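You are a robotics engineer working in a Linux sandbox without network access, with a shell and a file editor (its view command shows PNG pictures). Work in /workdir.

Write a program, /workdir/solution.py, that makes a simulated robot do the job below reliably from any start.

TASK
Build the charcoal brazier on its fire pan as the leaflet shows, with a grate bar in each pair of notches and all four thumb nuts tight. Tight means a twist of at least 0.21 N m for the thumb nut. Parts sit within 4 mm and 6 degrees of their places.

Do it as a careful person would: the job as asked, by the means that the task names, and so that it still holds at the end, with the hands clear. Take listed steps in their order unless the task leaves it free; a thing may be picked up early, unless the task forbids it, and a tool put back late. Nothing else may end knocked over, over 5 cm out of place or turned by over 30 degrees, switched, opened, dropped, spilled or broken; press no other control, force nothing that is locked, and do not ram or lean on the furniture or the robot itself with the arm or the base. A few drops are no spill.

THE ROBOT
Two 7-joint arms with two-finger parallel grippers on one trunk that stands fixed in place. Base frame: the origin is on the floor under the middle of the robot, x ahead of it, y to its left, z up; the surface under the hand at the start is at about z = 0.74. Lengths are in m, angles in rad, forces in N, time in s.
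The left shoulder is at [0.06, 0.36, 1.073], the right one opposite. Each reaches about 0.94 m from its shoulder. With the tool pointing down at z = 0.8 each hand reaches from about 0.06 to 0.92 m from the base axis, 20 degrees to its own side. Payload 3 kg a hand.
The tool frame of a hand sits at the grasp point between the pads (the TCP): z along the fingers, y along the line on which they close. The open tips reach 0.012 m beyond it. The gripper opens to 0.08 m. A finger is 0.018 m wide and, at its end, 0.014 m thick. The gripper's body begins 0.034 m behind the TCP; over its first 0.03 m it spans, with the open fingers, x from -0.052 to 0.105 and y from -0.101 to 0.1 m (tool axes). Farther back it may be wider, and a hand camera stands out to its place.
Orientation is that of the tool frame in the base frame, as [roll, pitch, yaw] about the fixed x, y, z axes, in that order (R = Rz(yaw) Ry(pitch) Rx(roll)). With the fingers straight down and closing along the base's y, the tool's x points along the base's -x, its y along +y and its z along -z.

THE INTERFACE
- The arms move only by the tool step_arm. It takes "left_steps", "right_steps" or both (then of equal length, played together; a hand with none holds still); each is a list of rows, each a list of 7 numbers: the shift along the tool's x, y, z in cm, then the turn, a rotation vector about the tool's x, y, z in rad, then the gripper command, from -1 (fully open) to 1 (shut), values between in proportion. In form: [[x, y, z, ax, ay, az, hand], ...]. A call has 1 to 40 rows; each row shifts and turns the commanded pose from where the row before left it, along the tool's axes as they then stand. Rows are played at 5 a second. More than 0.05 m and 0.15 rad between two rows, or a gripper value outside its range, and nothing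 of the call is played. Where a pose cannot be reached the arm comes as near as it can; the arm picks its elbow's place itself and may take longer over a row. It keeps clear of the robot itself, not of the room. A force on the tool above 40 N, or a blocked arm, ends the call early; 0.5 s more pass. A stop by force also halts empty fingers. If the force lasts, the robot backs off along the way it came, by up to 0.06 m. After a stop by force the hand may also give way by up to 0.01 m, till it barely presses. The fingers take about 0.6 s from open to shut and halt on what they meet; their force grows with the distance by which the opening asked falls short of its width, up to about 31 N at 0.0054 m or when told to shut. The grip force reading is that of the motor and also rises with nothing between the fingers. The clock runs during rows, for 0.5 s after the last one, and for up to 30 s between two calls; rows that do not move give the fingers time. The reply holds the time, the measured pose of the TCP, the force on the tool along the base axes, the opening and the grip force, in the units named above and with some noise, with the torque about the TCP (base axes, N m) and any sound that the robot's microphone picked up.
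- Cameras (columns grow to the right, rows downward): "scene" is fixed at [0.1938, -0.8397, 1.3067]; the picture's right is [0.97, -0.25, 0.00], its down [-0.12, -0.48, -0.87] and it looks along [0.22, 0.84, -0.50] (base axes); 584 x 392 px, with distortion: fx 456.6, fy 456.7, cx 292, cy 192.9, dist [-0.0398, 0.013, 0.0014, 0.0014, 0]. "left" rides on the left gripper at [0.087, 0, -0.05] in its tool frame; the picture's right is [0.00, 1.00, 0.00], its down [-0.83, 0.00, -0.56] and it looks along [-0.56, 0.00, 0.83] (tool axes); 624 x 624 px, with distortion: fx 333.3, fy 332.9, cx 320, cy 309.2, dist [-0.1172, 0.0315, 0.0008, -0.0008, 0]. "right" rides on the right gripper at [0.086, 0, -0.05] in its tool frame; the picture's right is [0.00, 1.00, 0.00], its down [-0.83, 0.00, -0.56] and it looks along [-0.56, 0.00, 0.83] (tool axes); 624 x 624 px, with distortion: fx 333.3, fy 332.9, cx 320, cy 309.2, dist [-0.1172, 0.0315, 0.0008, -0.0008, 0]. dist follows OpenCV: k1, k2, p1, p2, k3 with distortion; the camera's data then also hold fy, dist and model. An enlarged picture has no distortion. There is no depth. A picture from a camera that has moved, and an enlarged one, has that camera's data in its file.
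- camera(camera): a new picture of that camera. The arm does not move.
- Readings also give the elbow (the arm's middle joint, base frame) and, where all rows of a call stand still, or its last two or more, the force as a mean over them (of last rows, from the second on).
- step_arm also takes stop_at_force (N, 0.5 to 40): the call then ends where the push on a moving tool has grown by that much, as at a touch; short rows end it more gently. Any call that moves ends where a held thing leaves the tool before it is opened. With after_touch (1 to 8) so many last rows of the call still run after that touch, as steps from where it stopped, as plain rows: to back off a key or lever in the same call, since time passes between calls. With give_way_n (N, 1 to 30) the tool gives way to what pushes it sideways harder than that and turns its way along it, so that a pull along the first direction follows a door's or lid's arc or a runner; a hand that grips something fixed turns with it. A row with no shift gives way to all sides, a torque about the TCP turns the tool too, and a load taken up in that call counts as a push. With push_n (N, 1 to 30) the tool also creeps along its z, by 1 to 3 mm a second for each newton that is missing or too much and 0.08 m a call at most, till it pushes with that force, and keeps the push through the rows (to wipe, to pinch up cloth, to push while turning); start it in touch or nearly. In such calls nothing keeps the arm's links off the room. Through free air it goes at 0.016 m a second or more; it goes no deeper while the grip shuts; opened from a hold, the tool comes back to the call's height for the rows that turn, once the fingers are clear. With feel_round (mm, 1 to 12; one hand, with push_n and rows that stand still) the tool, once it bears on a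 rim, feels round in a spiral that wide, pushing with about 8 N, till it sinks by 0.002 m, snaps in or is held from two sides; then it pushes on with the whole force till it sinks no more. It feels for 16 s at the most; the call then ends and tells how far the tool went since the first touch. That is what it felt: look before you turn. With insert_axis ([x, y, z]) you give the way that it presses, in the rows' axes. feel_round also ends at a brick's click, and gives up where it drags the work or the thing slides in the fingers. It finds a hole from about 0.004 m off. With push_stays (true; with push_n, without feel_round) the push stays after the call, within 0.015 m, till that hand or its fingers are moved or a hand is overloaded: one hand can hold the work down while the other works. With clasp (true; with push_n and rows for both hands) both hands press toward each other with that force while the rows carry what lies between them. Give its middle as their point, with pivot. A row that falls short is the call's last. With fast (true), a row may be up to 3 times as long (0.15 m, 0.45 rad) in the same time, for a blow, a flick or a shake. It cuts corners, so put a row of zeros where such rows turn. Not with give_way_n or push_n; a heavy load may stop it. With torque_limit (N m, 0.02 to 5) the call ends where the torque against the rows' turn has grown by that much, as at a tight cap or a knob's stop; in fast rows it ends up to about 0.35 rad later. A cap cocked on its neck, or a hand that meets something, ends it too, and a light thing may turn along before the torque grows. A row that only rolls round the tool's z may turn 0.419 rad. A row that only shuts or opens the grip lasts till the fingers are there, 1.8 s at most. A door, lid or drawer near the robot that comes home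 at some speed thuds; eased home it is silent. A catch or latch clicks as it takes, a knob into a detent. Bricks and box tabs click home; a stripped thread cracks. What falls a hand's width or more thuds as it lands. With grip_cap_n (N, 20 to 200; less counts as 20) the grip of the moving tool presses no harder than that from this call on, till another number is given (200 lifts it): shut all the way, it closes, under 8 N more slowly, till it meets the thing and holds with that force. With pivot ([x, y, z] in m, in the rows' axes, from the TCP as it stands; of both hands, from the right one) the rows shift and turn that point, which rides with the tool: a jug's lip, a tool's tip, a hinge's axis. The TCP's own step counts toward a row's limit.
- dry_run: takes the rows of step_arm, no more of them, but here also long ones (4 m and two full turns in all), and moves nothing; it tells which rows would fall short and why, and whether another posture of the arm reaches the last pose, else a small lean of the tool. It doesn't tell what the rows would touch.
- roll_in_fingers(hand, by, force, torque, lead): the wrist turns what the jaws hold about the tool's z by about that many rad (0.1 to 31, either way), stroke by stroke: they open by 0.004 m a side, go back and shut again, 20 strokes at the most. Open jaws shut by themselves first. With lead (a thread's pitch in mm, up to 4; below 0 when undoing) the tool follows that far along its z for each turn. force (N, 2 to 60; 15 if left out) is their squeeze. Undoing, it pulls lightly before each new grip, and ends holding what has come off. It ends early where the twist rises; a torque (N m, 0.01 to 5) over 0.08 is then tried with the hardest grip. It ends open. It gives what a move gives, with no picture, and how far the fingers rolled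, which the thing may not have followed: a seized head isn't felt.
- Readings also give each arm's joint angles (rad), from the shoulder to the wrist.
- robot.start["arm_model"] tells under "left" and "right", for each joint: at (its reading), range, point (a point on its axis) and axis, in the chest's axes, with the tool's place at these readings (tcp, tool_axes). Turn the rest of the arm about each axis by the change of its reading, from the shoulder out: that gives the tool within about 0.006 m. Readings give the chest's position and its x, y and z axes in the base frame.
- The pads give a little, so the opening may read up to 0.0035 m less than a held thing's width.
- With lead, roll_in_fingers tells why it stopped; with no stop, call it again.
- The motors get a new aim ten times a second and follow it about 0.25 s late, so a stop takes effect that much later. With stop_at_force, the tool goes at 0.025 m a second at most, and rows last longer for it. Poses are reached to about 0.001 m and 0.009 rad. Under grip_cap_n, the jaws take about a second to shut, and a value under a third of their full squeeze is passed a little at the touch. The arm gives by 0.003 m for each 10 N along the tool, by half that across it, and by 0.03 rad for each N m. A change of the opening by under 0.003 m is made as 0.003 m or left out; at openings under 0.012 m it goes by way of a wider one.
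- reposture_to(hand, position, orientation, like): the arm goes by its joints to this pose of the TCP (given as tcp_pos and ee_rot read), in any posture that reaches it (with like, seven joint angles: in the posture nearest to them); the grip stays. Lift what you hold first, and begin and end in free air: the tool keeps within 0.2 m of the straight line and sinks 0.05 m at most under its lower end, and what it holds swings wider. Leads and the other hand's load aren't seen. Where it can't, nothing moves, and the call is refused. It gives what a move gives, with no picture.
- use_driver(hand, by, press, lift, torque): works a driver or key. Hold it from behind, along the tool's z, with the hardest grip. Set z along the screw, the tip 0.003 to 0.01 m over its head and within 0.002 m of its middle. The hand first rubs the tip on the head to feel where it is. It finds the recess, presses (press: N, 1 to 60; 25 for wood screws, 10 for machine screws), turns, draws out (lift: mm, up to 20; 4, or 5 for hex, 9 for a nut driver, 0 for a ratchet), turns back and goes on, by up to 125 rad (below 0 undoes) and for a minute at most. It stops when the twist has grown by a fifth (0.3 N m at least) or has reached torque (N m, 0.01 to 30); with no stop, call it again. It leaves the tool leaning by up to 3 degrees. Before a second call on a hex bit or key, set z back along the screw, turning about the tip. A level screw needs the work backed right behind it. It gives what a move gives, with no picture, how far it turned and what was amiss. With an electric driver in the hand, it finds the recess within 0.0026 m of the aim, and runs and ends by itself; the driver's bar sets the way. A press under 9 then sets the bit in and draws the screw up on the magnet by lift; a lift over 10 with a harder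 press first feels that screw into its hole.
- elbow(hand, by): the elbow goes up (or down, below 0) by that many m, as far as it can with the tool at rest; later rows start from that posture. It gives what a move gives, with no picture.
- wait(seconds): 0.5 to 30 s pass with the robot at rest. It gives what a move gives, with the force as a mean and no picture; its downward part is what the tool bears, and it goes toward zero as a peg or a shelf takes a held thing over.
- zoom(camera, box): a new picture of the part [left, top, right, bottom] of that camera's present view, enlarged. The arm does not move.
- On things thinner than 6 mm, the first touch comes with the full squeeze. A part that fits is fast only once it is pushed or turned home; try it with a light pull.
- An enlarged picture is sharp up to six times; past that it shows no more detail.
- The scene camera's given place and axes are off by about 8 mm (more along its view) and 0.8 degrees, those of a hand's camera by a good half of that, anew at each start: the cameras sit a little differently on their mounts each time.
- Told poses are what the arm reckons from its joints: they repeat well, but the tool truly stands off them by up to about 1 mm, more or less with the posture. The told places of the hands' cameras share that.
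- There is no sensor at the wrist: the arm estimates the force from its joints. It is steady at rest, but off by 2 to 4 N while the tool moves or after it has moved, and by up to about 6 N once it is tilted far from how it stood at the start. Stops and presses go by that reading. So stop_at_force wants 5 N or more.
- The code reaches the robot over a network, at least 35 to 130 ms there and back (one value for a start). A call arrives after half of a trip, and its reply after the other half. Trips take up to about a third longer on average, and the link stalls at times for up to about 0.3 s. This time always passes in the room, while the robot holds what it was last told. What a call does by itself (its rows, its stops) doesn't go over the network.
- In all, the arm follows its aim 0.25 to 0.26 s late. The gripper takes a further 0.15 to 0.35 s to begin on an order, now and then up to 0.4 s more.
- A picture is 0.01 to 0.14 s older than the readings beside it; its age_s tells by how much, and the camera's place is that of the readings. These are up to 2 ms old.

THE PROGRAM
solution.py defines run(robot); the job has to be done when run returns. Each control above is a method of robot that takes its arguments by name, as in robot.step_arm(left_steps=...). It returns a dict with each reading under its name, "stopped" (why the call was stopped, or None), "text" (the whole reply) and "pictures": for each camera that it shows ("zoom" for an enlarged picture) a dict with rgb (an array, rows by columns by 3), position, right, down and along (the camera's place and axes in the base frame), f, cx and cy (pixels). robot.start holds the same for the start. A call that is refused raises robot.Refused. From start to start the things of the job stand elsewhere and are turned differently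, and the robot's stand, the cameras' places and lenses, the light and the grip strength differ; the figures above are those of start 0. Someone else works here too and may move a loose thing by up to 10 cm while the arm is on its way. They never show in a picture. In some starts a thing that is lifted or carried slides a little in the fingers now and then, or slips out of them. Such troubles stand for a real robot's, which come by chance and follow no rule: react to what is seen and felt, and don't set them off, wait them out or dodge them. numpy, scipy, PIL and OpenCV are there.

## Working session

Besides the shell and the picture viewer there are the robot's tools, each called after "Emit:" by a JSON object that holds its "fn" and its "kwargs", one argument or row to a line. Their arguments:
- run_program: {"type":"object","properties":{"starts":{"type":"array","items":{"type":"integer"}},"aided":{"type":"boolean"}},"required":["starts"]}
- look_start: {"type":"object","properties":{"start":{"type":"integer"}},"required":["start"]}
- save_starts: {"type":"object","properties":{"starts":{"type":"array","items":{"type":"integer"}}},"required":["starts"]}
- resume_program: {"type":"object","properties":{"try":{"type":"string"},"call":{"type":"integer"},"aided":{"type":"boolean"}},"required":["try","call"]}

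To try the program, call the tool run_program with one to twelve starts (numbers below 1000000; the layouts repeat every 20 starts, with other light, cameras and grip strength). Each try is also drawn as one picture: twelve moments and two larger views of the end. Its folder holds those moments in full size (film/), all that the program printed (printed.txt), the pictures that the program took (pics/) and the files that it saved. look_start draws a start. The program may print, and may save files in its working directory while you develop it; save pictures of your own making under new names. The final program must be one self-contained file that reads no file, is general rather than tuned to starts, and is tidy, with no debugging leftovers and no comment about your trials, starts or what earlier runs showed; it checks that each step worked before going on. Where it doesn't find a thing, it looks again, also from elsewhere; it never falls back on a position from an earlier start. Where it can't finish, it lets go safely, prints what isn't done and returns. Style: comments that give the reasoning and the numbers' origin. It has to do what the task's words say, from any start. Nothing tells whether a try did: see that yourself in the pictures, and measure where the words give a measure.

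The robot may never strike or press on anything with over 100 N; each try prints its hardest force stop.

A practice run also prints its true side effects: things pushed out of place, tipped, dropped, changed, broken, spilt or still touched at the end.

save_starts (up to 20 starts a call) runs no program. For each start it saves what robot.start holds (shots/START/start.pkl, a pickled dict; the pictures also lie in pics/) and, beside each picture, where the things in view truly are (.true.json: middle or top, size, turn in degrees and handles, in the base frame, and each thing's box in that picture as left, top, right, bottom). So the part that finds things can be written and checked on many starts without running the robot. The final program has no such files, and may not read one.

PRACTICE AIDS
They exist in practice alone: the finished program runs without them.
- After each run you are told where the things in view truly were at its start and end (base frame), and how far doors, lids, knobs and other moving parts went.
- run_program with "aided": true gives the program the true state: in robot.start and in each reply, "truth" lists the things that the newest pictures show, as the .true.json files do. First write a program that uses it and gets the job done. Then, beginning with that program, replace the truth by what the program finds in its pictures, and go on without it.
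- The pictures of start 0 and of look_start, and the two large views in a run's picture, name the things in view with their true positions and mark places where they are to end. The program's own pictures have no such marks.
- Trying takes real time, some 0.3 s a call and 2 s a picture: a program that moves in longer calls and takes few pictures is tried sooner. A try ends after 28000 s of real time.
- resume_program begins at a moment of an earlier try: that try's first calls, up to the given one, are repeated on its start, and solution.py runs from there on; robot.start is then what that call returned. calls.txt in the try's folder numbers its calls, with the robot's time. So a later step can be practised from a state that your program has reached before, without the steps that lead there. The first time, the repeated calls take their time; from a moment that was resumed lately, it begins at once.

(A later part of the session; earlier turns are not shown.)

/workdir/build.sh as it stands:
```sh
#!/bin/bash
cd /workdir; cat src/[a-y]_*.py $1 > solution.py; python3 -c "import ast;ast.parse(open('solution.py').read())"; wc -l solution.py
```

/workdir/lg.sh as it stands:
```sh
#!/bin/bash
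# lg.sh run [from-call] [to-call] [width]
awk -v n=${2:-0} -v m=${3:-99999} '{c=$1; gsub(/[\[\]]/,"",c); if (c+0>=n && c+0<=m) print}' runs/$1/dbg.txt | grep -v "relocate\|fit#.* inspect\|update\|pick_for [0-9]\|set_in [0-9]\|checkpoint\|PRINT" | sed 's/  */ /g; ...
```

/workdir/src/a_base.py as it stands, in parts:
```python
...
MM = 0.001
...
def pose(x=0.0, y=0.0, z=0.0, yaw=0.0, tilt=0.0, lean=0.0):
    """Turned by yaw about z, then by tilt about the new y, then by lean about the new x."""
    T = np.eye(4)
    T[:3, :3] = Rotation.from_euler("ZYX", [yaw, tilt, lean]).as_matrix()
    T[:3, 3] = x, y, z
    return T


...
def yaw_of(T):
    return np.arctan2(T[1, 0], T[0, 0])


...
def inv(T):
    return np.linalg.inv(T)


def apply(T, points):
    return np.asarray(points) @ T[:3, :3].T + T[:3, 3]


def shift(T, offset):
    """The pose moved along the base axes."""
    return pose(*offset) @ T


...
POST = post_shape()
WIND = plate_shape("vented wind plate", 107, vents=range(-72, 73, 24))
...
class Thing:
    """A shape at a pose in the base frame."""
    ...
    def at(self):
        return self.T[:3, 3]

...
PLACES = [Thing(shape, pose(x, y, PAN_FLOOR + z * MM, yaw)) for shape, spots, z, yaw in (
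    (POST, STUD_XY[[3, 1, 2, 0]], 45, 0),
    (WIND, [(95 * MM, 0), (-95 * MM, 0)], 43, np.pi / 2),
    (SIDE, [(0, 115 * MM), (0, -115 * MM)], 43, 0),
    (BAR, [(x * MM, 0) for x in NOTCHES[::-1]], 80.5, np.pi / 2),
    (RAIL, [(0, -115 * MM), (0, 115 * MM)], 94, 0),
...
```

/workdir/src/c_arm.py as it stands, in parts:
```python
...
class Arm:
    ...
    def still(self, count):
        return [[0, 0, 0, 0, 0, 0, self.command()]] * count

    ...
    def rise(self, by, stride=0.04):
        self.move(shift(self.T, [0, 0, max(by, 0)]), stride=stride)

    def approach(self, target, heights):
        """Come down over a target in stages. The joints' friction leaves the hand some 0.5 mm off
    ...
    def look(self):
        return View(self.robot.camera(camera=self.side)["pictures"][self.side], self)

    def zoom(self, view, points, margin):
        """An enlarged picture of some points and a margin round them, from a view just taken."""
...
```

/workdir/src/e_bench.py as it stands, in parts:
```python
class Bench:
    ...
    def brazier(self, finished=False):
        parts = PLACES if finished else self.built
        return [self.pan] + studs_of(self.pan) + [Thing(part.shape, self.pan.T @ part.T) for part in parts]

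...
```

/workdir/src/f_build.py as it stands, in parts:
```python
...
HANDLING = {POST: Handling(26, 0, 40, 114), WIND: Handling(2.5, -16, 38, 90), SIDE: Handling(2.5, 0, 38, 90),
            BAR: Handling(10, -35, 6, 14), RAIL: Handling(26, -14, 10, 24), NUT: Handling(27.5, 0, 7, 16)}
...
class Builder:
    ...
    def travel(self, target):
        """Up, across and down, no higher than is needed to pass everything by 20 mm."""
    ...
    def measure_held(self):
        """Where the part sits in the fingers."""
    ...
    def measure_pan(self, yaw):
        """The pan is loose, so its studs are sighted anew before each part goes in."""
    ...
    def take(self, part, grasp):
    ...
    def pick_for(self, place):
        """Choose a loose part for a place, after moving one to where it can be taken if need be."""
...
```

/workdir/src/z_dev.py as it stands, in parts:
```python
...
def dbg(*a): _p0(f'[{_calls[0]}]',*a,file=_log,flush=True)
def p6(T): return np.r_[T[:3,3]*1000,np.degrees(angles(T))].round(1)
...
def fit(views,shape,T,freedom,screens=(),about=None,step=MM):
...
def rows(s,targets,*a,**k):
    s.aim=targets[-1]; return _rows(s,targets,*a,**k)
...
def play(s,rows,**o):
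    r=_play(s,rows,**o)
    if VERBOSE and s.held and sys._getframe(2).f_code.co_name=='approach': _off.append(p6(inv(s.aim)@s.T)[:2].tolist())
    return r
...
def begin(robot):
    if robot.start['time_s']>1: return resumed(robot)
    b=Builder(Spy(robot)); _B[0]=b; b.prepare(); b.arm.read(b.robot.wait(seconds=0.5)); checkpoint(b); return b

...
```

```bash
cd /workdir; cat > src/z_exp.py <<'E'
def run(robot):
    b=begin(robot); place=PLACES[4]
    part,goal=b.pick_for(place); b.take(part,HANDLING[WIND].grasp); arm=b.arm
    b.measure_pan(yaw_of(b.bench.pan.T@goal)); target=b.bench.pan.T@goal
    b.travel(shift(target@inv(arm.held.T),[0,0,0.13])); b.measure_held(); dbg('held',p6(arm.held.T))
    seat=target@inv(arm.held.T)
    for dx,dy in ((0,0),(-1,0),(-2,0),(-3,0),(1,0),(2,0),(3,0),(0,1.2),(0,-1.2),(0,0)):
        S=seat@pose(dx*MM,dy*MM)
        start=arm.approach(S,np.array([104,98,93])*MM); out=[]
        v=arm.look(); z=arm.zoom(v,apply(arm.T,[-0.091,0,-0.08]),0.02)
        posts=[t for t in b.bench.brazier()[5:]]; near=min(posts,key=lambda t:np.linalg.norm(t.at[:2]-v.eye[:2]))
        T,m=fit([z],POST,near.T,[3*MM,3*MM,0,0,0,0.05],[Thing(WIND,v.hand@arm.held.T)],step=0.4*MM)
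        dbg('offset',dx,dy,'err',p6(inv(S)@arm.T),'post in hand',p6(inv(arm.T)@T)[:2],round(m,2))
        F0,M0=arm.force,arm.torque
        for k in range(1,10):
            tgt=shift(S,[0,0,(93-1.5*k)*MM]); arm.play(arm.rows([tgt],0.01,start=start)+arm.still(2)); start=tgt
            R=arm.T[:3,:3].T; dF=R@(arm.force-F0); dM=R@(arm.torque-M0)
            out.append(f'{(arm.T[2,3]-S[2,3])*1000:.1f}:{dF[0]:.1f},{dF[1]:.1f},{dF[2]:.1f}|{dM[1]:.2f}')
            if abs(dM[1])>0.45 or np.linalg.norm(dF)>5: break
        dbg('   ',' '.join(out))
        arm.rise(0.02,stride=0.005)
    b.measure_held()
E
echo "022_start0 342" > resume.txt; ls runs/022_start0/ck*; ./build.sh "src/z_dev.py src/z_exp.py"
```

```text
runs/022_start0/ck126.pkl
runs/022_start0/ck182.pkl
runs/022_start0/ck266.pkl
runs/022_start0/ck305.pkl
runs/022_start0/ck342.pkl
runs/022_start0/ck473.pkl
1462 solution.py
```

Emit:
{"fn": "resume_program", "kwargs": {
  "try": "022_start0",
  "call": 342,
  "aided": true
}}

```text
start 0: the program ran to its end; ended at 623 s after 165 calls; force stops 0; side effects: brazier vented is still touched; picture: runs/023_start0/film.png
truly, at the start (base frame, m): grooved post middle [0.567, 0.14, 0.785], turned 36.0 degrees; grate bar middle [0.229, 0.398, 0.748], turned -96.0 degrees; grooved post middle [0.301, -0.309, 0.785], turned -7.0 degrees; grate bar middle [0.291, 0.395, 0.748], turned -95.0 degrees; grooved post middle [0.252, -0.365, 0.785], turned 140.0 degrees; grate bar middle [0.352, 0.353, 0.748], turned -90.0 degrees; grooved post middle [0.335, -0.214, 0.785], turned -68.0 degrees; grate bar middle [0.394, 0.363, 0.748], turned -89.0 degrees; vented wind plate middle [0.498, -0.237, 0.791], turned -81.0 degrees; notched side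 plate middle [0.409, -0.25, 0.791], turned -81.0 degrees; top rail middle [0.443, 0.331, 0.744], turned -94.0 degrees; vented wind plate middle [0.543, -0.23, 0.791], turned -81.0 degrees; notched side plate middle [0.454, -0.243, 0.791], turned -81.0 degrees; top rail middle [0.513, 0.37, 0.744], turned -79.0 degrees; thumb nut middle [0.572, 0.034, 0.747], turned 57.0 degrees; thumb nut middle [0.335, -0.141, 0.747], turned 145.0 degrees
truly, at the end (base frame, m): grooved post middle [0.496, 0.175, 0.809], turned -1.0 degrees; grate bar middle [0.229, 0.398, 0.748], turned -96.0 degrees; grooved post middle [0.494, -0.055, 0.809], turned 2.0 degrees; grate bar middle [0.291, 0.395, 0.748], turned -95.0 degrees; grooved post middle [0.306, -0.054, 0.809], turned -180.0 degrees; grate bar middle [0.352, 0.353, 0.748], turned -90.0 degrees; grooved post middle [0.306, 0.175, 0.809], turned 0.0 degrees; grate bar middle [0.394, 0.363, 0.748], turned -89.0 degrees; vented wind plate middle [0.498, -0.237, 0.791], turned -82.0 degrees; notched side plate middle [0.409, -0.25, 0.791], turned -82.0 degrees; top rail middle [0.443, 0.331, 0.744], turned -94.0 degrees; vented wind plate middle [0.495, 0.061, 0.906], turned -90.0 degrees; notched side plate middle [0.454, -0.243, 0.791], turned -82.0 degrees; top rail middle [0.513, 0.37, 0.744], turned -79.0 degrees; thumb nut middle [0.572, 0.034, 0.747], turned 57.0 degrees; thumb nut middle [0.335, -0.141, 0.747], turned 145.0 degrees
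```

```bash
cd /workdir; ./lg.sh 023_start0 0 9999 260 | grep -v "fit#.* run"
```

```text
[353] take right vented wind plate [541.7 -225.7 98.3] w 0.0025 g 30.5 F [1.3 0.5 -1.7]
[355] true in hand [11.2 0.5 -36.3] tilt 0
[359] measure_pan [399.7 59.1 -0.1] [0.7, 0.73, 0.68, 0.62] #6
[361] true in hand [10.5 -0. -37.1] tilt 0
[363] fit#7 held 0.63 [16. -37.7] -> [13.3 0.6 -35.5 -0. -1.1 0. ]
[363] fit#8 held 0.83 [16. -37.7] -> [9.7 0.7 -37.6 0. 0.3 0. ]
[363] held [9.9 0.7 -37.7 0. 0. 0. ]
[367] true in hand [11.1 0.2 -36.3] tilt 0
[368] offset 0 0 err [-0.5 -0.2 92.7 0.4 -0.4 -0.2] post in hand [-106. 1.8] 0.81
[377] 91.5:-0.5,-0.4,-0.1|-0.02 90.0:0.7,-0.3,0.1|0.15 88.9:0.7,-0.6,-0.7|0.12 87.1:-0.1,0.4,-0.3|0.22 85.5:0.3,0.2,0.3|0.14 84.3:-0.6,0.0,0.4|0.02 82.9:0.0,-0.2,0.6|0.17 81.3:-0.5,0.5,-0.3|0.08 79.7:-0.4,0.2,-0.5|0.08
[382] true in hand [11.2 0.1 -36.6] tilt 1
[383] offset -1 0 err [0. -0.4 93.2 0.1 0.4 0.2] post in hand [-103.9 0.1] 0.76
[392] 91.6:-0.7,-0.8,0.7|-0.03 90.1:-0.8,-0.8,0.2|-0.03 88.9:-0.3,-1.3,-0.4|-0.04 87.2:0.0,-1.7,0.2|0.01 85.6:0.4,-1.6,1.0|-0.04 84.3:-0.1,-1.3,1.4|-0.02 82.9:0.3,-1.2,0.6|0.02 80.9:0.2,-1.4,0.3|-0.12 79.5:0.5,-1.0,1.4|-0.01
[397] true in hand [11.3 -0.5 -36.3] tilt 1
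[398] offset -2 0 err [-0.2 0.4 92.9 0.2 0.3 -0.1] post in hand [-102.7 0.4] 0.77
[407] 91.7:0.4,-0.0,0.3|0.05 90.3:-0.3,0.9,-0.1|-0.15 88.9:-0.1,0.4,-0.2|-0.14 87.2:-0.2,-0.2,-0.0|-0.18 86.3:0.1,0.7,1.1|-0.28 83.7:0.6,1.6,0.0|-0.09 82.7:-0.5,1.3,-0.4|-0.28 81.1:-0.1,0.8,-0.3|-0.09 79.7:0.3,0.5,-0.5|-0.08
[412] true in hand [12. -0.2 -36.9] tilt 0
[413] offset -3 0 err [-0.2 0.3 93.4 -0.3 -0.1 -0.1] post in hand [-102.7 -0.2] 0.6
[422] 91.5:0.3,-0.6,-0.9|0.03 90.3:-0.3,-0.7,-1.1|0.02 88.7:0.3,-1.3,-0.9|0.04 87.3:0.8,-1.4,-0.7|-0.04 86.6:1.3,-0.9,1.7|0.10 84.2:-0.2,-0.4,-1.0|-0.16 83.0:-0.4,-0.8,-0.9|-0.13 80.9:-0.9,-1.2,-0.8|-0.05 79.7:-0.2,-1.3,-1.4|-0.15
[427] true in hand [12. 0.1 -36.5] tilt 0
[428] offset 1 0 err [0.9 -0.3 93. 0. -0. 0.2] post in hand [-107.5 0.3] 0.81
[437] 91.7:0.8,-0.6,0.5|0.16 90.1:0.1,-0.9,0.9|0.05 88.7:0.3,-0.2,-0.5|0.07 87.5:0.0,-0.7,1.1|0.07 85.5:-0.2,0.6,-0.3|0.05 84.0:0.6,0.0,-0.6|0.11 82.6:0.7,0.5,0.0|0.11 81.0:0.4,-0.2,0.8|0.17 79.5:0.8,0.4,0.9|0.07
[442] true in hand [12. -0. -36.5] tilt 0
[443] offset 2 0 err [-0.4 -0.2 92.9 0. -0.4 0.2] post in hand [-108.2 0.2] 0.87
[448] 91.3:0.1,0.4,1.1|-0.00 90.0:-0.1,0.2,1.1|-0.08 88.6:-0.4,-0.4,2.6|-0.11 88.3:-1.5,0.3,4.3|-0.22 87.6:-2.0,0.5,5.9|-0.34
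[453] true in hand [11.9 0.2 -36.9] tilt 0
[454] offset 3 0 err [0. -0.5 93.4 0.3 -0. 0.2] post in hand [-108.4 0.9] 0.87
[458] 91.9:-1.7,0.2,0.1|-0.21 90.2:-1.2,-0.2,0.1|-0.01 89.2:-2.9,0.0,0.9|-0.22 88.6:-4.4,-0.5,3.9|-0.40
[463] true in hand [11.5 0.1 -36.5] tilt 0
[464] offset 0 1.2 err [-0.6 -0.5 93. 0.3 -0. 0. ] post in hand [-105. 0.1] 0.74
[473] 91.4:0.2,0.4,-0.8|0.08 90.0:-0.2,0.9,-1.0|-0.15 88.9:-0.0,0.9,-0.5|0.01 87.2:-0.5,-0.0,0.5|0.05 85.6:-0.3,0.8,0.6|-0.03 84.5:-0.4,1.1,-0.2|0.02 82.4:0.7,0.6,0.1|0.05 80.9:1.0,0.5,0.1|0.09 79.3:0.1,1.2,0.4|-0.02
[478] true in hand [11.7 0.4 -37.3] tilt 0
[479] offset 0 -1.2 err [0.1 -0.1 92.8 -0.1 -0.1 -0.2] post in hand [-105.4 2.7] 0.84
[488] 91.5:0.3,-0.1,-0.3|0.12 90.2:-0.0,0.1,-0.7|0.24 88.7:0.3,-0.1,-0.4|0.20 87.2:-0.0,0.7,0.1|0.19 85.9:0.8,0.4,0.4|0.38 84.2:1.0,-0.1,-0.4|0.27 82.6:1.3,-0.1,0.1|0.24 81.2:1.1,-0.3,-0.1|0.19 79.5:2.2,0.8,-0.0|0.31
[493] true in hand [11.9 -0.7 -37.2] tilt 0
[494] offset 0 0 err [0. 0.7 92.7 -0.1 -0. -0.1] post in hand [-104.4 0.1] 0.79
[503] 91.1:-0.7,-0.0,0.2|0.02 89.5:-0.6,-0.3,0.2|0.13 88.5:-0.6,-0.1,0.8|0.06 87.0:-1.2,-0.7,-0.4|-0.11 85.4:-0.4,-0.7,-0.1|0.01 83.6:-1.4,-0.3,-0.0|-0.06 82.3:-0.6,-0.3,-0.2|0.07 80.7:-0.2,-0.6,-0.1|0.09 78.9:0.0,0.3,-0.5|0.06
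[505] true in hand [12.1 0.1 -36.6] tilt 0
[507] fit#19 held 0.71 [9.9 -37.7] -> [12. 0.6 -35.5 -0.2 -0.5 0. ]
[507] fit#20 held 0.71 [9.9 -37.7] -> [11.8 0.6 -35.9 -0.2 -0.2 0. ]
```

```bash
cd /workdir; for s in 1 11 13; do echo == $s; n=$(grep -m1 -n "TROUBLE" runs/022_start$s/dbg.txt | sed 's/.*\[\([0-9]*\)\].*/\1/'); grep "TROUBLE" runs/022_start$s/dbg.txt | grep -v PRINT | cut -c1-70 | head -4; done; grep "relocate notched\|relocate vented" runs/022_start1/dbg.txt | sed 's/  */ /g'; ./lg.sh 022_start1 405 450
```

```text
== 1
[427] set_in TROUBLE the notched side plate sits askew in the fingers
[476] pick_for TROUBLE no notched side plate was found that can be tak
[511] pick_for TROUBLE no notched side plate was found that can be tak
[546] pick_for TROUBLE no notched side plate was found that can be tak
== 11
[193] take TROUBLE the post slipped out of the fingers
[344] measure_pan TROUBLE the fire pan is no longer where it was
[344] set_in TROUBLE the fire pan is no longer where it was
[356] measure_pan TROUBLE the fire pan is no longer where it was
== 13
[391] measure_pan TROUBLE the fire pan is no longer where it was
[391] set_in TROUBLE the fire pan is no longer where it was
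[408] measure_pan TROUBLE the fire pan is no longer where it was
[454] measure_pan TROUBLE the fire pan is no longer where it was
[319] fit#46 relocate vented wind plate 0.79 [-0.2 -0.8 0. 0. 0. 0. ]
[321] fit#47 relocate vented wind plate 0.72 [ 0.4 0.6 0. -0. 0. 0. ]
[354] fit#56 relocate vented wind plate 0.71 [ 2.7 -0.7 0. 0. 0. 0. ]
[356] fit#57 relocate vented wind plate 0.74 [-2.3 0.1 -0. -0.2 0. 0. ]
[389] fit#66 relocate notched side plate 0.36 [ 4. -0.4 0. 0. 0. 0. ]
[391] fit#67 relocate notched side plate 0.34 [ 2.5 -0.1 0. -0.1 0. 0. ]
[405] fit#72 held 0.27 [0.8 -38.2] -> [-3.3 -0.5 -38.3 0.1 -0.2 -0. ]
[405] fit#73 held 0.47 [0.8 -38.2] -> [-2.1 -0.2 -47.8 -0.3 -8.4 0. ]
[410] lower 38.3 [] [-5.2 0.4 37.9 0.2 0.4 -0. ] [-0.1 0.1 -1.1]
[411] step_arm right p [0.4426 0.2263 0.8727] F [-1.6, 0.5, 4.9] w 0.0026 | went: [0.0008, 0.0001, -0.0011]
[412] lower 20.2 [] [-5.1 -1.4 19.6 0.6 0.2 -0. ] [-0.2 0.1 0.7]
[413] step_arm right p [0.4431 0.2271 0.8698] F [-0.5, -2.2, 9.2] w 0.0026 | went: [-0.0004, 0.0006, -0.0029]
[414] lower 16.7 [] [-5.7 -2.3 16. 0.9 0.5 0.2] [0.8 -0.3 0.8]
[415] step_arm right p [0.4443 0.2282 0.8687] F [0.5, 0.2, 5.4] w 0.0026 | went: [0.0008, 0.0007, -0.0006]
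[416] lower 16.3 [] [-6.5 -2.3 15.5 0.9 0.5 0.1] [0.4 -0.2 1.7]
[419] true in hand [-34.1 -0.6 -14.9] tilt 55
[423] measure_pan [450.2 110.4 0.1] [0.68, 0.68, 0.74, 0.69] #77
[425] true in hand [-33.6 -0.3 -14.8] tilt 63
[427] fit#78 held 0.24 [-2.1 -47.8] -> [0.1 -2.4 -45.6 -0.3 1.1 -0. ]
[427] fit#79 held 0.16 [-2.1 -47.8] -> [-10.2 -0.9 -35.6 2. 10.1 0.2]
[427] set_in TROUBLE the notched side plate sits askew in the fingers
[433] lower 16.8 [] [-1.6 -0.3 16.7 0.2 0.1 0.1] [1. -0.8 0.6]
[434] step_arm right p [0.5109 -0.2016 0.8527] F [0.2, -2.5, 6.0] w 0.0026 | went: [-0.0008, 0.001, -0.0005]
[435] lower 16.4 [] [-1.4 0.5 16.3 -0.3 0.5 0. ] [1.3 -0.2 0.8]
[436] step_arm right p [0.5103 -0.2006 0.8525] F [1.5, -1.2, 6.2] w 0.0026 | went: [-0.0007, 0.0004, -0.0001]
[437] lower 16.1 [] [0.1 1.8 16.2 -0.4 0.4 -0.1] [1.1 -0.8 1.2]
[438] step_arm right p [0.5093 -0.1994 0.8524] F [0.8, -3.4, 6.8] w 0.0026 | went: [-0.0001, 0.0008, -0.0002]
[439] lower 16.4 [] [1.9 2.4 16.8 -0.5 0.4 -0.1] [2. -1.8 1.5]
[441] set_down [511.8 -211.8 791. 90.6 0. 0. ]
[448] measure_pan [450.3 110.2 0.1] [0.73, 0.72, 0.54, 0.57] #83
```

```bash
cd /workdir && ls && ls src && wc -l src/*.py && cat src/a_base.py
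```

```text
ba0.py
ba1.py
build.sh
dev.py
lg.sh
lib0.py
lv.py
meas.py
mont.py
pics
resume.txt
runs
shots
solution.py
src
start0
t_col.py
t_det.py
t_pan.py
tl.py
tmp
a_base.py
b_vision.py
c_arm.py
d_find.py
e_bench.py
f_build.py
z_dev.py
z_exp.py
z_reach.py
z_run1.py
z_test.py
  275 src/a_base.py
  216 src/b_vision.py
  197 src/c_arm.py
   68 src/d_find.py
   55 src/e_bench.py
  500 src/f_build.py
  129 src/z_dev.py
   22 src/z_exp.py
   41 src/z_reach.py
   11 src/z_run1.py
   47 src/z_test.py
 1561 total
"""Build the charcoal brazier on its fire pan, in the order of the leaflet.

The hand cameras are first calibrated on the pan's four studs. Each part is then found by
matching its edges, gripped where the hand has room, measured in the fingers, lowered into
its place under a force limit, and looked at again before the next one is fetched.

Lengths are in m, angles in rad. A pose is a 4 x 4 matrix. A part's frame lies in its middle,
x along it and z up. The hand's frame is the tool's, turned over so that z points to the wrist.
"""
import copy
import itertools

import cv2
import numpy as np
from scipy.optimize import least_squares
from scipy.spatial.transform import Rotation

MM = 0.001
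TABLE_Z = 0.74


class Trouble(Exception):
    """A step did not work out; the text says how."""


# ---------------------------------------------------------------- geometry

def pose(x=0.0, y=0.0, z=0.0, yaw=0.0, tilt=0.0, lean=0.0):
    """Turned by yaw about z, then by tilt about the new y, then by lean about the new x."""
    T = np.eye(4)
    T[:3, :3] = Rotation.from_euler("ZYX", [yaw, tilt, lean]).as_matrix()
    T[:3, 3] = x, y, z
    return T


def angles(T):
    return Rotation.from_matrix(T[:3, :3]).as_euler("ZYX")


def yaw_of(T):
    return np.arctan2(T[1, 0], T[0, 0])


def wrap(angle, period=2 * np.pi):
    return (angle + period / 2) % period - period / 2


def inv(T):
    return np.linalg.inv(T)


def apply(T, points):
    return np.asarray(points) @ T[:3, :3].T + T[:3, 3]


def shift(T, offset):
    """The pose moved along the base axes."""
    return pose(*offset) @ T


def nudge(step):
    """The pose (or stack of poses) for [shift, rotation vector]."""
    step = np.asarray(step, float)
    T = np.zeros(step.shape[:-1] + (4, 4))
    T[..., :3, :3] = Rotation.from_rotvec(step[..., 3:]).as_matrix()
    T[..., :3, 3], T[..., 3, 3] = step[..., :3], 1
    return T


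def apart(A, B):
    """Distance and angle between two poses."""
    return np.linalg.norm(A[:3, 3] - B[:3, 3]), Rotation.from_matrix(A[:3, :3].T @ B[:3, :3]).magnitude()


def box(x, y, z):
    """Lower and upper corner, from ranges in mm; one number stands for plus and minus it."""
    return np.array([(-r, r) if np.isscalar(r) else sorted(r) for r in (x, y, z)], float).T * MM


def box_distance(points, bounds):
    """Signed distance of points from a box."""
    out = np.maximum(bounds[0] - points, points - bounds[1])
    return np.linalg.norm(np.maximum(out, 0), axis=-1) + np.minimum(out.max(axis=-1), 0)


def box_hides(points, eye, bounds):
    """Which points the box hides from the eye. It is shrunk so as to spare its own surface."""
    ray = eye - points
    ray = np.where(np.abs(ray) < 1e-9, 1e-9, ray)
    a, b = (bounds[0] + 0.2 * MM - points) / ray, (bounds[1] - 0.2 * MM - points) / ray
    return np.maximum(np.minimum(a, b).max(axis=-1), 0) < np.minimum(np.maximum(a, b).min(axis=-1), 1)


def box_skin(bounds, gap=6 * MM):
    """Points all over the surface of a box."""
    axes = [np.linspace(lo, hi, int((hi - lo) / gap) + 2) for lo, hi in bounds.T]
    grid = np.stack(np.meshgrid(*axes), -1).reshape(-1, 3)
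    return grid[box_distance(grid, bounds) > -1e-9]


# ---------------------------------------------------------------- the parts' shapes

def line(corners, gap, closed=True):
    """Samples [point, tangent] along a polyline given in mm."""
    corners = np.array(corners, float)
    rows = []
    for a, b in zip(corners, np.roll(corners, -1, 0) if closed else corners[1:]):
        length = np.linalg.norm(b - a)
        count = max(1, round(length / gap))
        rows += [np.r_[(a + (b - a) * (i + 0.5) / count) * MM, (b - a) / length] for i in range(count)]
    return np.array(rows)


def ring(radius, z, count, x=0.0):
    """Samples [point, tangent] round a level circle given in mm."""
    t = np.linspace(0, 2 * np.pi, count, endpoint=False)
    return np.c_[(x + radius * np.cos(t)) * MM, radius * np.sin(t) * MM, np.full(count, z * MM),
                 -np.sin(t), np.cos(t), np.zeros(count)]


def oblong(x0, x1, y, z, gap):
    return line([(x0, -y, z), (x1, -y, z), (x1, y, z), (x0, y, z)], gap)


def box_edges(x0, x1, y, z, gap):
    uprights = [line([(u, v, -z), (u, v, z)], gap, False) for u in (x0, x1) for v in (-y, y)]
    return np.vstack([oblong(x0, x1, y, z, gap), oblong(x0, x1, y, -z, gap)] + uprights)


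class Shape:
    """What is known of a kind of thing: its sharp edges, its bulk as boxes, and the turn about
    z after which it looks the same. A round thing has a drum (radius and height of its foot,
    then of its top, in mm), whose outline depends on where it is seen from. The tint (log of red and of blue over green)
    is given where edges alone could be taken for a shadow's."""

    def __init__(self, name, edges, boxes, period, drum=None, tint=None, seen=0.45, end=None):
        self.name, self.edges, self.boxes = name, np.vstack(edges), boxes
        self.period, self.drum, self.tint, self.seen = period, drum, tint, seen
        self.end = end and np.vstack(end)
        self.half = np.abs(boxes).max(axis=(0, 1))
        self.skin = np.vstack([box_skin(b) for b in boxes])
        if drum:
            self.skin = self.skin[np.hypot(*self.skin[:, :2].T) < 1.15 * drum[0] * MM]

    def with_edges(self, edges):
        other = copy.copy(self)
        other.edges = edges
        return other

    def seen_from(self, eye):
        """The edge samples that the thing does not itself hide from an eye in its own frame."""
        if self.drum:
            radius, bottom, top_radius, top = self.drum
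            side = np.array([-eye[1], eye[0]]) / np.hypot(*eye[:2])
            foot = ring(radius, bottom, 32)
            flanks = [line([(*u * radius, bottom), (*u * top_radius, top)], 2.5, False) for u in (side, -side)]
            return np.vstack([self.edges, foot[foot[:, :2] @ eye[:2] > (radius * MM) ** 2]] + flanks)
        hidden = np.any([box_hides(self.edges[:, :3], eye, b) for b in self.boxes], axis=0)
        return self.edges[~hidden]


def post_shape():
    """26 mm square, 90 mm tall, bore 9 mm. Each face has a groove 6 mm deep and 3.7 mm wide,
    which flares to 7 mm at the top."""
    face = [line([(13, -13, 45), (13, -3.5, 45), (7, -3.5, 45), (7, 3.5, 45), (13, 3.5, 45), (13, 13, 45)], 2, False),
            line([(13, -13, 45), (13, -13, -45), (13, -1.85, -45), (13, -1.85, 41)], 6, False),
            line([(13, 13, -45), (13, 1.85, -45), (13, 1.85, 41)], 6, False)]
    face = np.vstack(face)
    turns = [pose(yaw=i * np.pi / 2)[:3, :3] for i in range(4)]
    faces = [np.c_[face[:, :3] @ R.T, face[:, 3:] @ R.T] for R in turns]
    return Shape("post", faces + [ring(4.5, 45, 16)], [box(13, 13, 45)], np.pi / 2)


def plate_shape(name, half, notches=(), vents=()):
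    """2.5 mm sheet, 86 mm tall, corners cut by 3 mm. Notches are 11 mm wide and 10.5 mm deep and
    flare by 2 mm; vents are 8 mm wide."""
    top = [(-half, 40), (3 - half, 43)]
    for x in notches:
        top += [(x - 7.5, 43), (x - 5.5, 40), (x - 5.5, 32.5), (x + 5.5, 32.5), (x + 5.5, 40), (x + 7.5, 43)]
    top += [(half - 3, 43), (half, 40)]
    outline = top + [(half, -40), (half - 3, -43), (3 - half, -43), (-half, -40)]
    edges = [line([(x, y, z) for x, z in outline], 4) for y in (-1.25, 1.25)]
    edges += [line([(x, -1.25, z), (x, 1.25, z)], 0.8, False) for x, z in top]
    edges += [line([(x + u, y, -17), (x + u, y, 17)], 11, False) for x in vents for u in (-4, 4) for y in (-1.25, 1.25)]
    ends = [3 - half] + [x + u for x in notches for u in (-7.5, 7.5)] + [half - 3]
    teeth = [box(span, 1.25, (32, 43)) for span in zip(ends[::2], ends[1::2])]
    end = [line([(8 - half, y, 43), (3 - half, y, 43), (-half, y, 40)], 0.7, False) for y in (-1.25, 1.25)]
    end += [line([(-half, -1.25, 40), (-half, 1.25, 40)], 0.2, False)]
    # Crosswise samples beyond the end count against any place where the long edges go on.
    end += [line([(-half - x, y - 0.1, 40), (-half - x, y + 0.1, 40)], 1, False) for x in range(2, 7) for y in (-1.25, 1.25)]
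    return Shape(name, edges, [box(half, 1.25, (-43, 32.5))] + teeth, np.pi, seen=0.27, end=end)


# All sizes were measured in pictures of the parts, rectified with a calibrated camera.
NOTCHES = (-60, -20, 20, 60)
POST = post_shape()
WIND = plate_shape("vented wind plate", 107, vents=range(-72, 73, 24))
SIDE = plate_shape("notched side plate", 87, notches=NOTCHES)
BAR = Shape("grate bar", [box_edges(-118, 118, 5, 5, 6), box_edges(-124, -118, 8, 8, 3), box_edges(118, 124, 8, 8, 3)],
            [box(118, 5, 5), box((-124, -118), 8, 8), box((118, 124), 8, 8)], np.pi, tint=(0, 0),
            end=[oblong(-124, -118, 8, 8, 1)])
RAIL = Shape("top rail", [box_edges(-108, 108, 13, 4, 5), ring(4.7, 4, 16, -95), ring(4.7, 4, 16, 95)],
             [box(108, 13, 4)], np.pi, tint=(-0.5, -0.27), end=[ring(4.7, 4, 40, -95)])
# A nut's knurled head is a cone, which hides the collar that it stands on.
NUT = Shape("thumb nut", [ring(12.9, 7, 40), ring(4.3, 7, 24)], [box(14, 14, 7)], 0, drum=(13.8, -2.3, 12.9, 7))
# A stud's frame lies in its tip: a flat of 6 mm, chamfered to 8 mm, then the bright thread.
STUD = Shape("stud", [ring(3, 0, 40), ring(4, -1, 16)], [box(4, 4, (-114, 0))], 0, drum=(4, -14, 4, -1))
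# The pan's frame lies on the table under its middle, y along its longer side.
PAN = Shape("fire pan", [oblong(-114, 114, 134, 31, 6)], [box(114, 134, (0, 24))]
            + [box((s * 110, s * 114), 134, (0, 31)) for s in (-1, 1)]
            + [box(114, (s * 130, s * 134), (0, 31)) for s in (-1, 1)], np.pi)
STUD_XY = np.array([(-95, -115), (-95, 115), (95, -115), (95, 115)]) * MM
STUD_TOP = 138 * MM
PAN_FLOOR = 24 * MM
# The rack's frame lies on the table too; its four slots are 45 mm apart and end 8 mm above it.
RACK = Shape("rack", [oblong(-70, 70, 85.5, 22, 6)], [box(70, 85.5, (0, 22))], 2 * np.pi)
SLOTS = [(shape, pose(0, y * MM, 51 * MM)) for shape, y in ((SIDE, -67.5), (SIDE, -22.5), (WIND, 22.5), (WIND, 67.5))]
# The leaflet is an A3 card that stands on its long edge, 55 degrees steep.
LEAFLET = Shape("leaflet", [oblong(-148.5, 148.5, 210, 0, 12)], [box(148.5, 210, (-2, 0))], 2 * np.pi)
LEAFLET_STANCE = pose(tilt=np.radians(-55)) @ pose(0.1485)


def group(name, members):
    """One shape made of several, each given with its pose."""
    edges = [np.c_[apply(T, shape.edges[:, :3]), shape.edges[:, 3:] @ T[:3, :3].T] for shape, T in members]
    boxes = [np.sort(apply(T, bounds), axis=0) for shape, T in members for bounds in shape.boxes]
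    return Shape(name, edges, boxes, 2 * np.pi)


class Thing:
    """A shape at a pose in the base frame."""

    def __init__(self, shape, T):
        self.shape, self.T = shape, T

    @property
    def at(self):
        return self.T[:3, 3]

    def hides(self, points, eye):
        back = inv(self.T)
        points, eye = apply(back, points), apply(back, eye)
        return np.any([box_hides(points, eye, b) for b in self.shape.boxes], axis=0)

    def distance(self, points):
        points = apply(inv(self.T), points)
        return np.min([box_distance(points, b) for b in self.shape.boxes], axis=0)

    def touches(self, other, margin):
        return self.distance(apply(other.T, other.shape.skin)).min() < margin


# The places of the parts in the pan's frame, in the leaflet's order. A bar lies 10.5 mm deep in its
# notches, a rail on the 90 mm posts, a nut on the 8 mm rail.
PLACES = [Thing(shape, pose(x, y, PAN_FLOOR + z * MM, yaw)) for shape, spots, z, yaw in (
    (POST, STUD_XY[[3, 1, 2, 0]], 45, 0),
    (WIND, [(95 * MM, 0), (-95 * MM, 0)], 43, np.pi / 2),
    (SIDE, [(0, 115 * MM), (0, -115 * MM)], 43, 0),
    (BAR, [(x * MM, 0) for x in NOTCHES[::-1]], 80.5, np.pi / 2),
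    (RAIL, [(0, -115 * MM), (0, 115 * MM)], 94, 0),
    (NUT, STUD_XY[[1, 3, 2, 0]], 105, 0)) for x, y in spots]


def studs_of(pan):
    return [Thing(STUD, pan.T @ pose(x, y, STUD_TOP)) for x, y in STUD_XY]


def hand_boxes(opening):
    """The hand in its own frame, after the robot's description: the fingers (which thicken
    toward their roots), the body, a box on its back, the camera and the wrist."""
    inner = opening / MM / 2
    fingers = [box(width, (s * inner, s * (inner + thick)), z) for s in (-1, 1)
               for width, thick, z in ((9, 14, (-12, 8)), (10, 21, (8, 20)), (11, 27, (20, 34)))]
    return fingers + [box(31, 102, (34, 135)), box((31, 52), 20, (34, 75)), box((-106, -31), 16, (39, 105)),
                      box(52, 52, (85, 260))]
```

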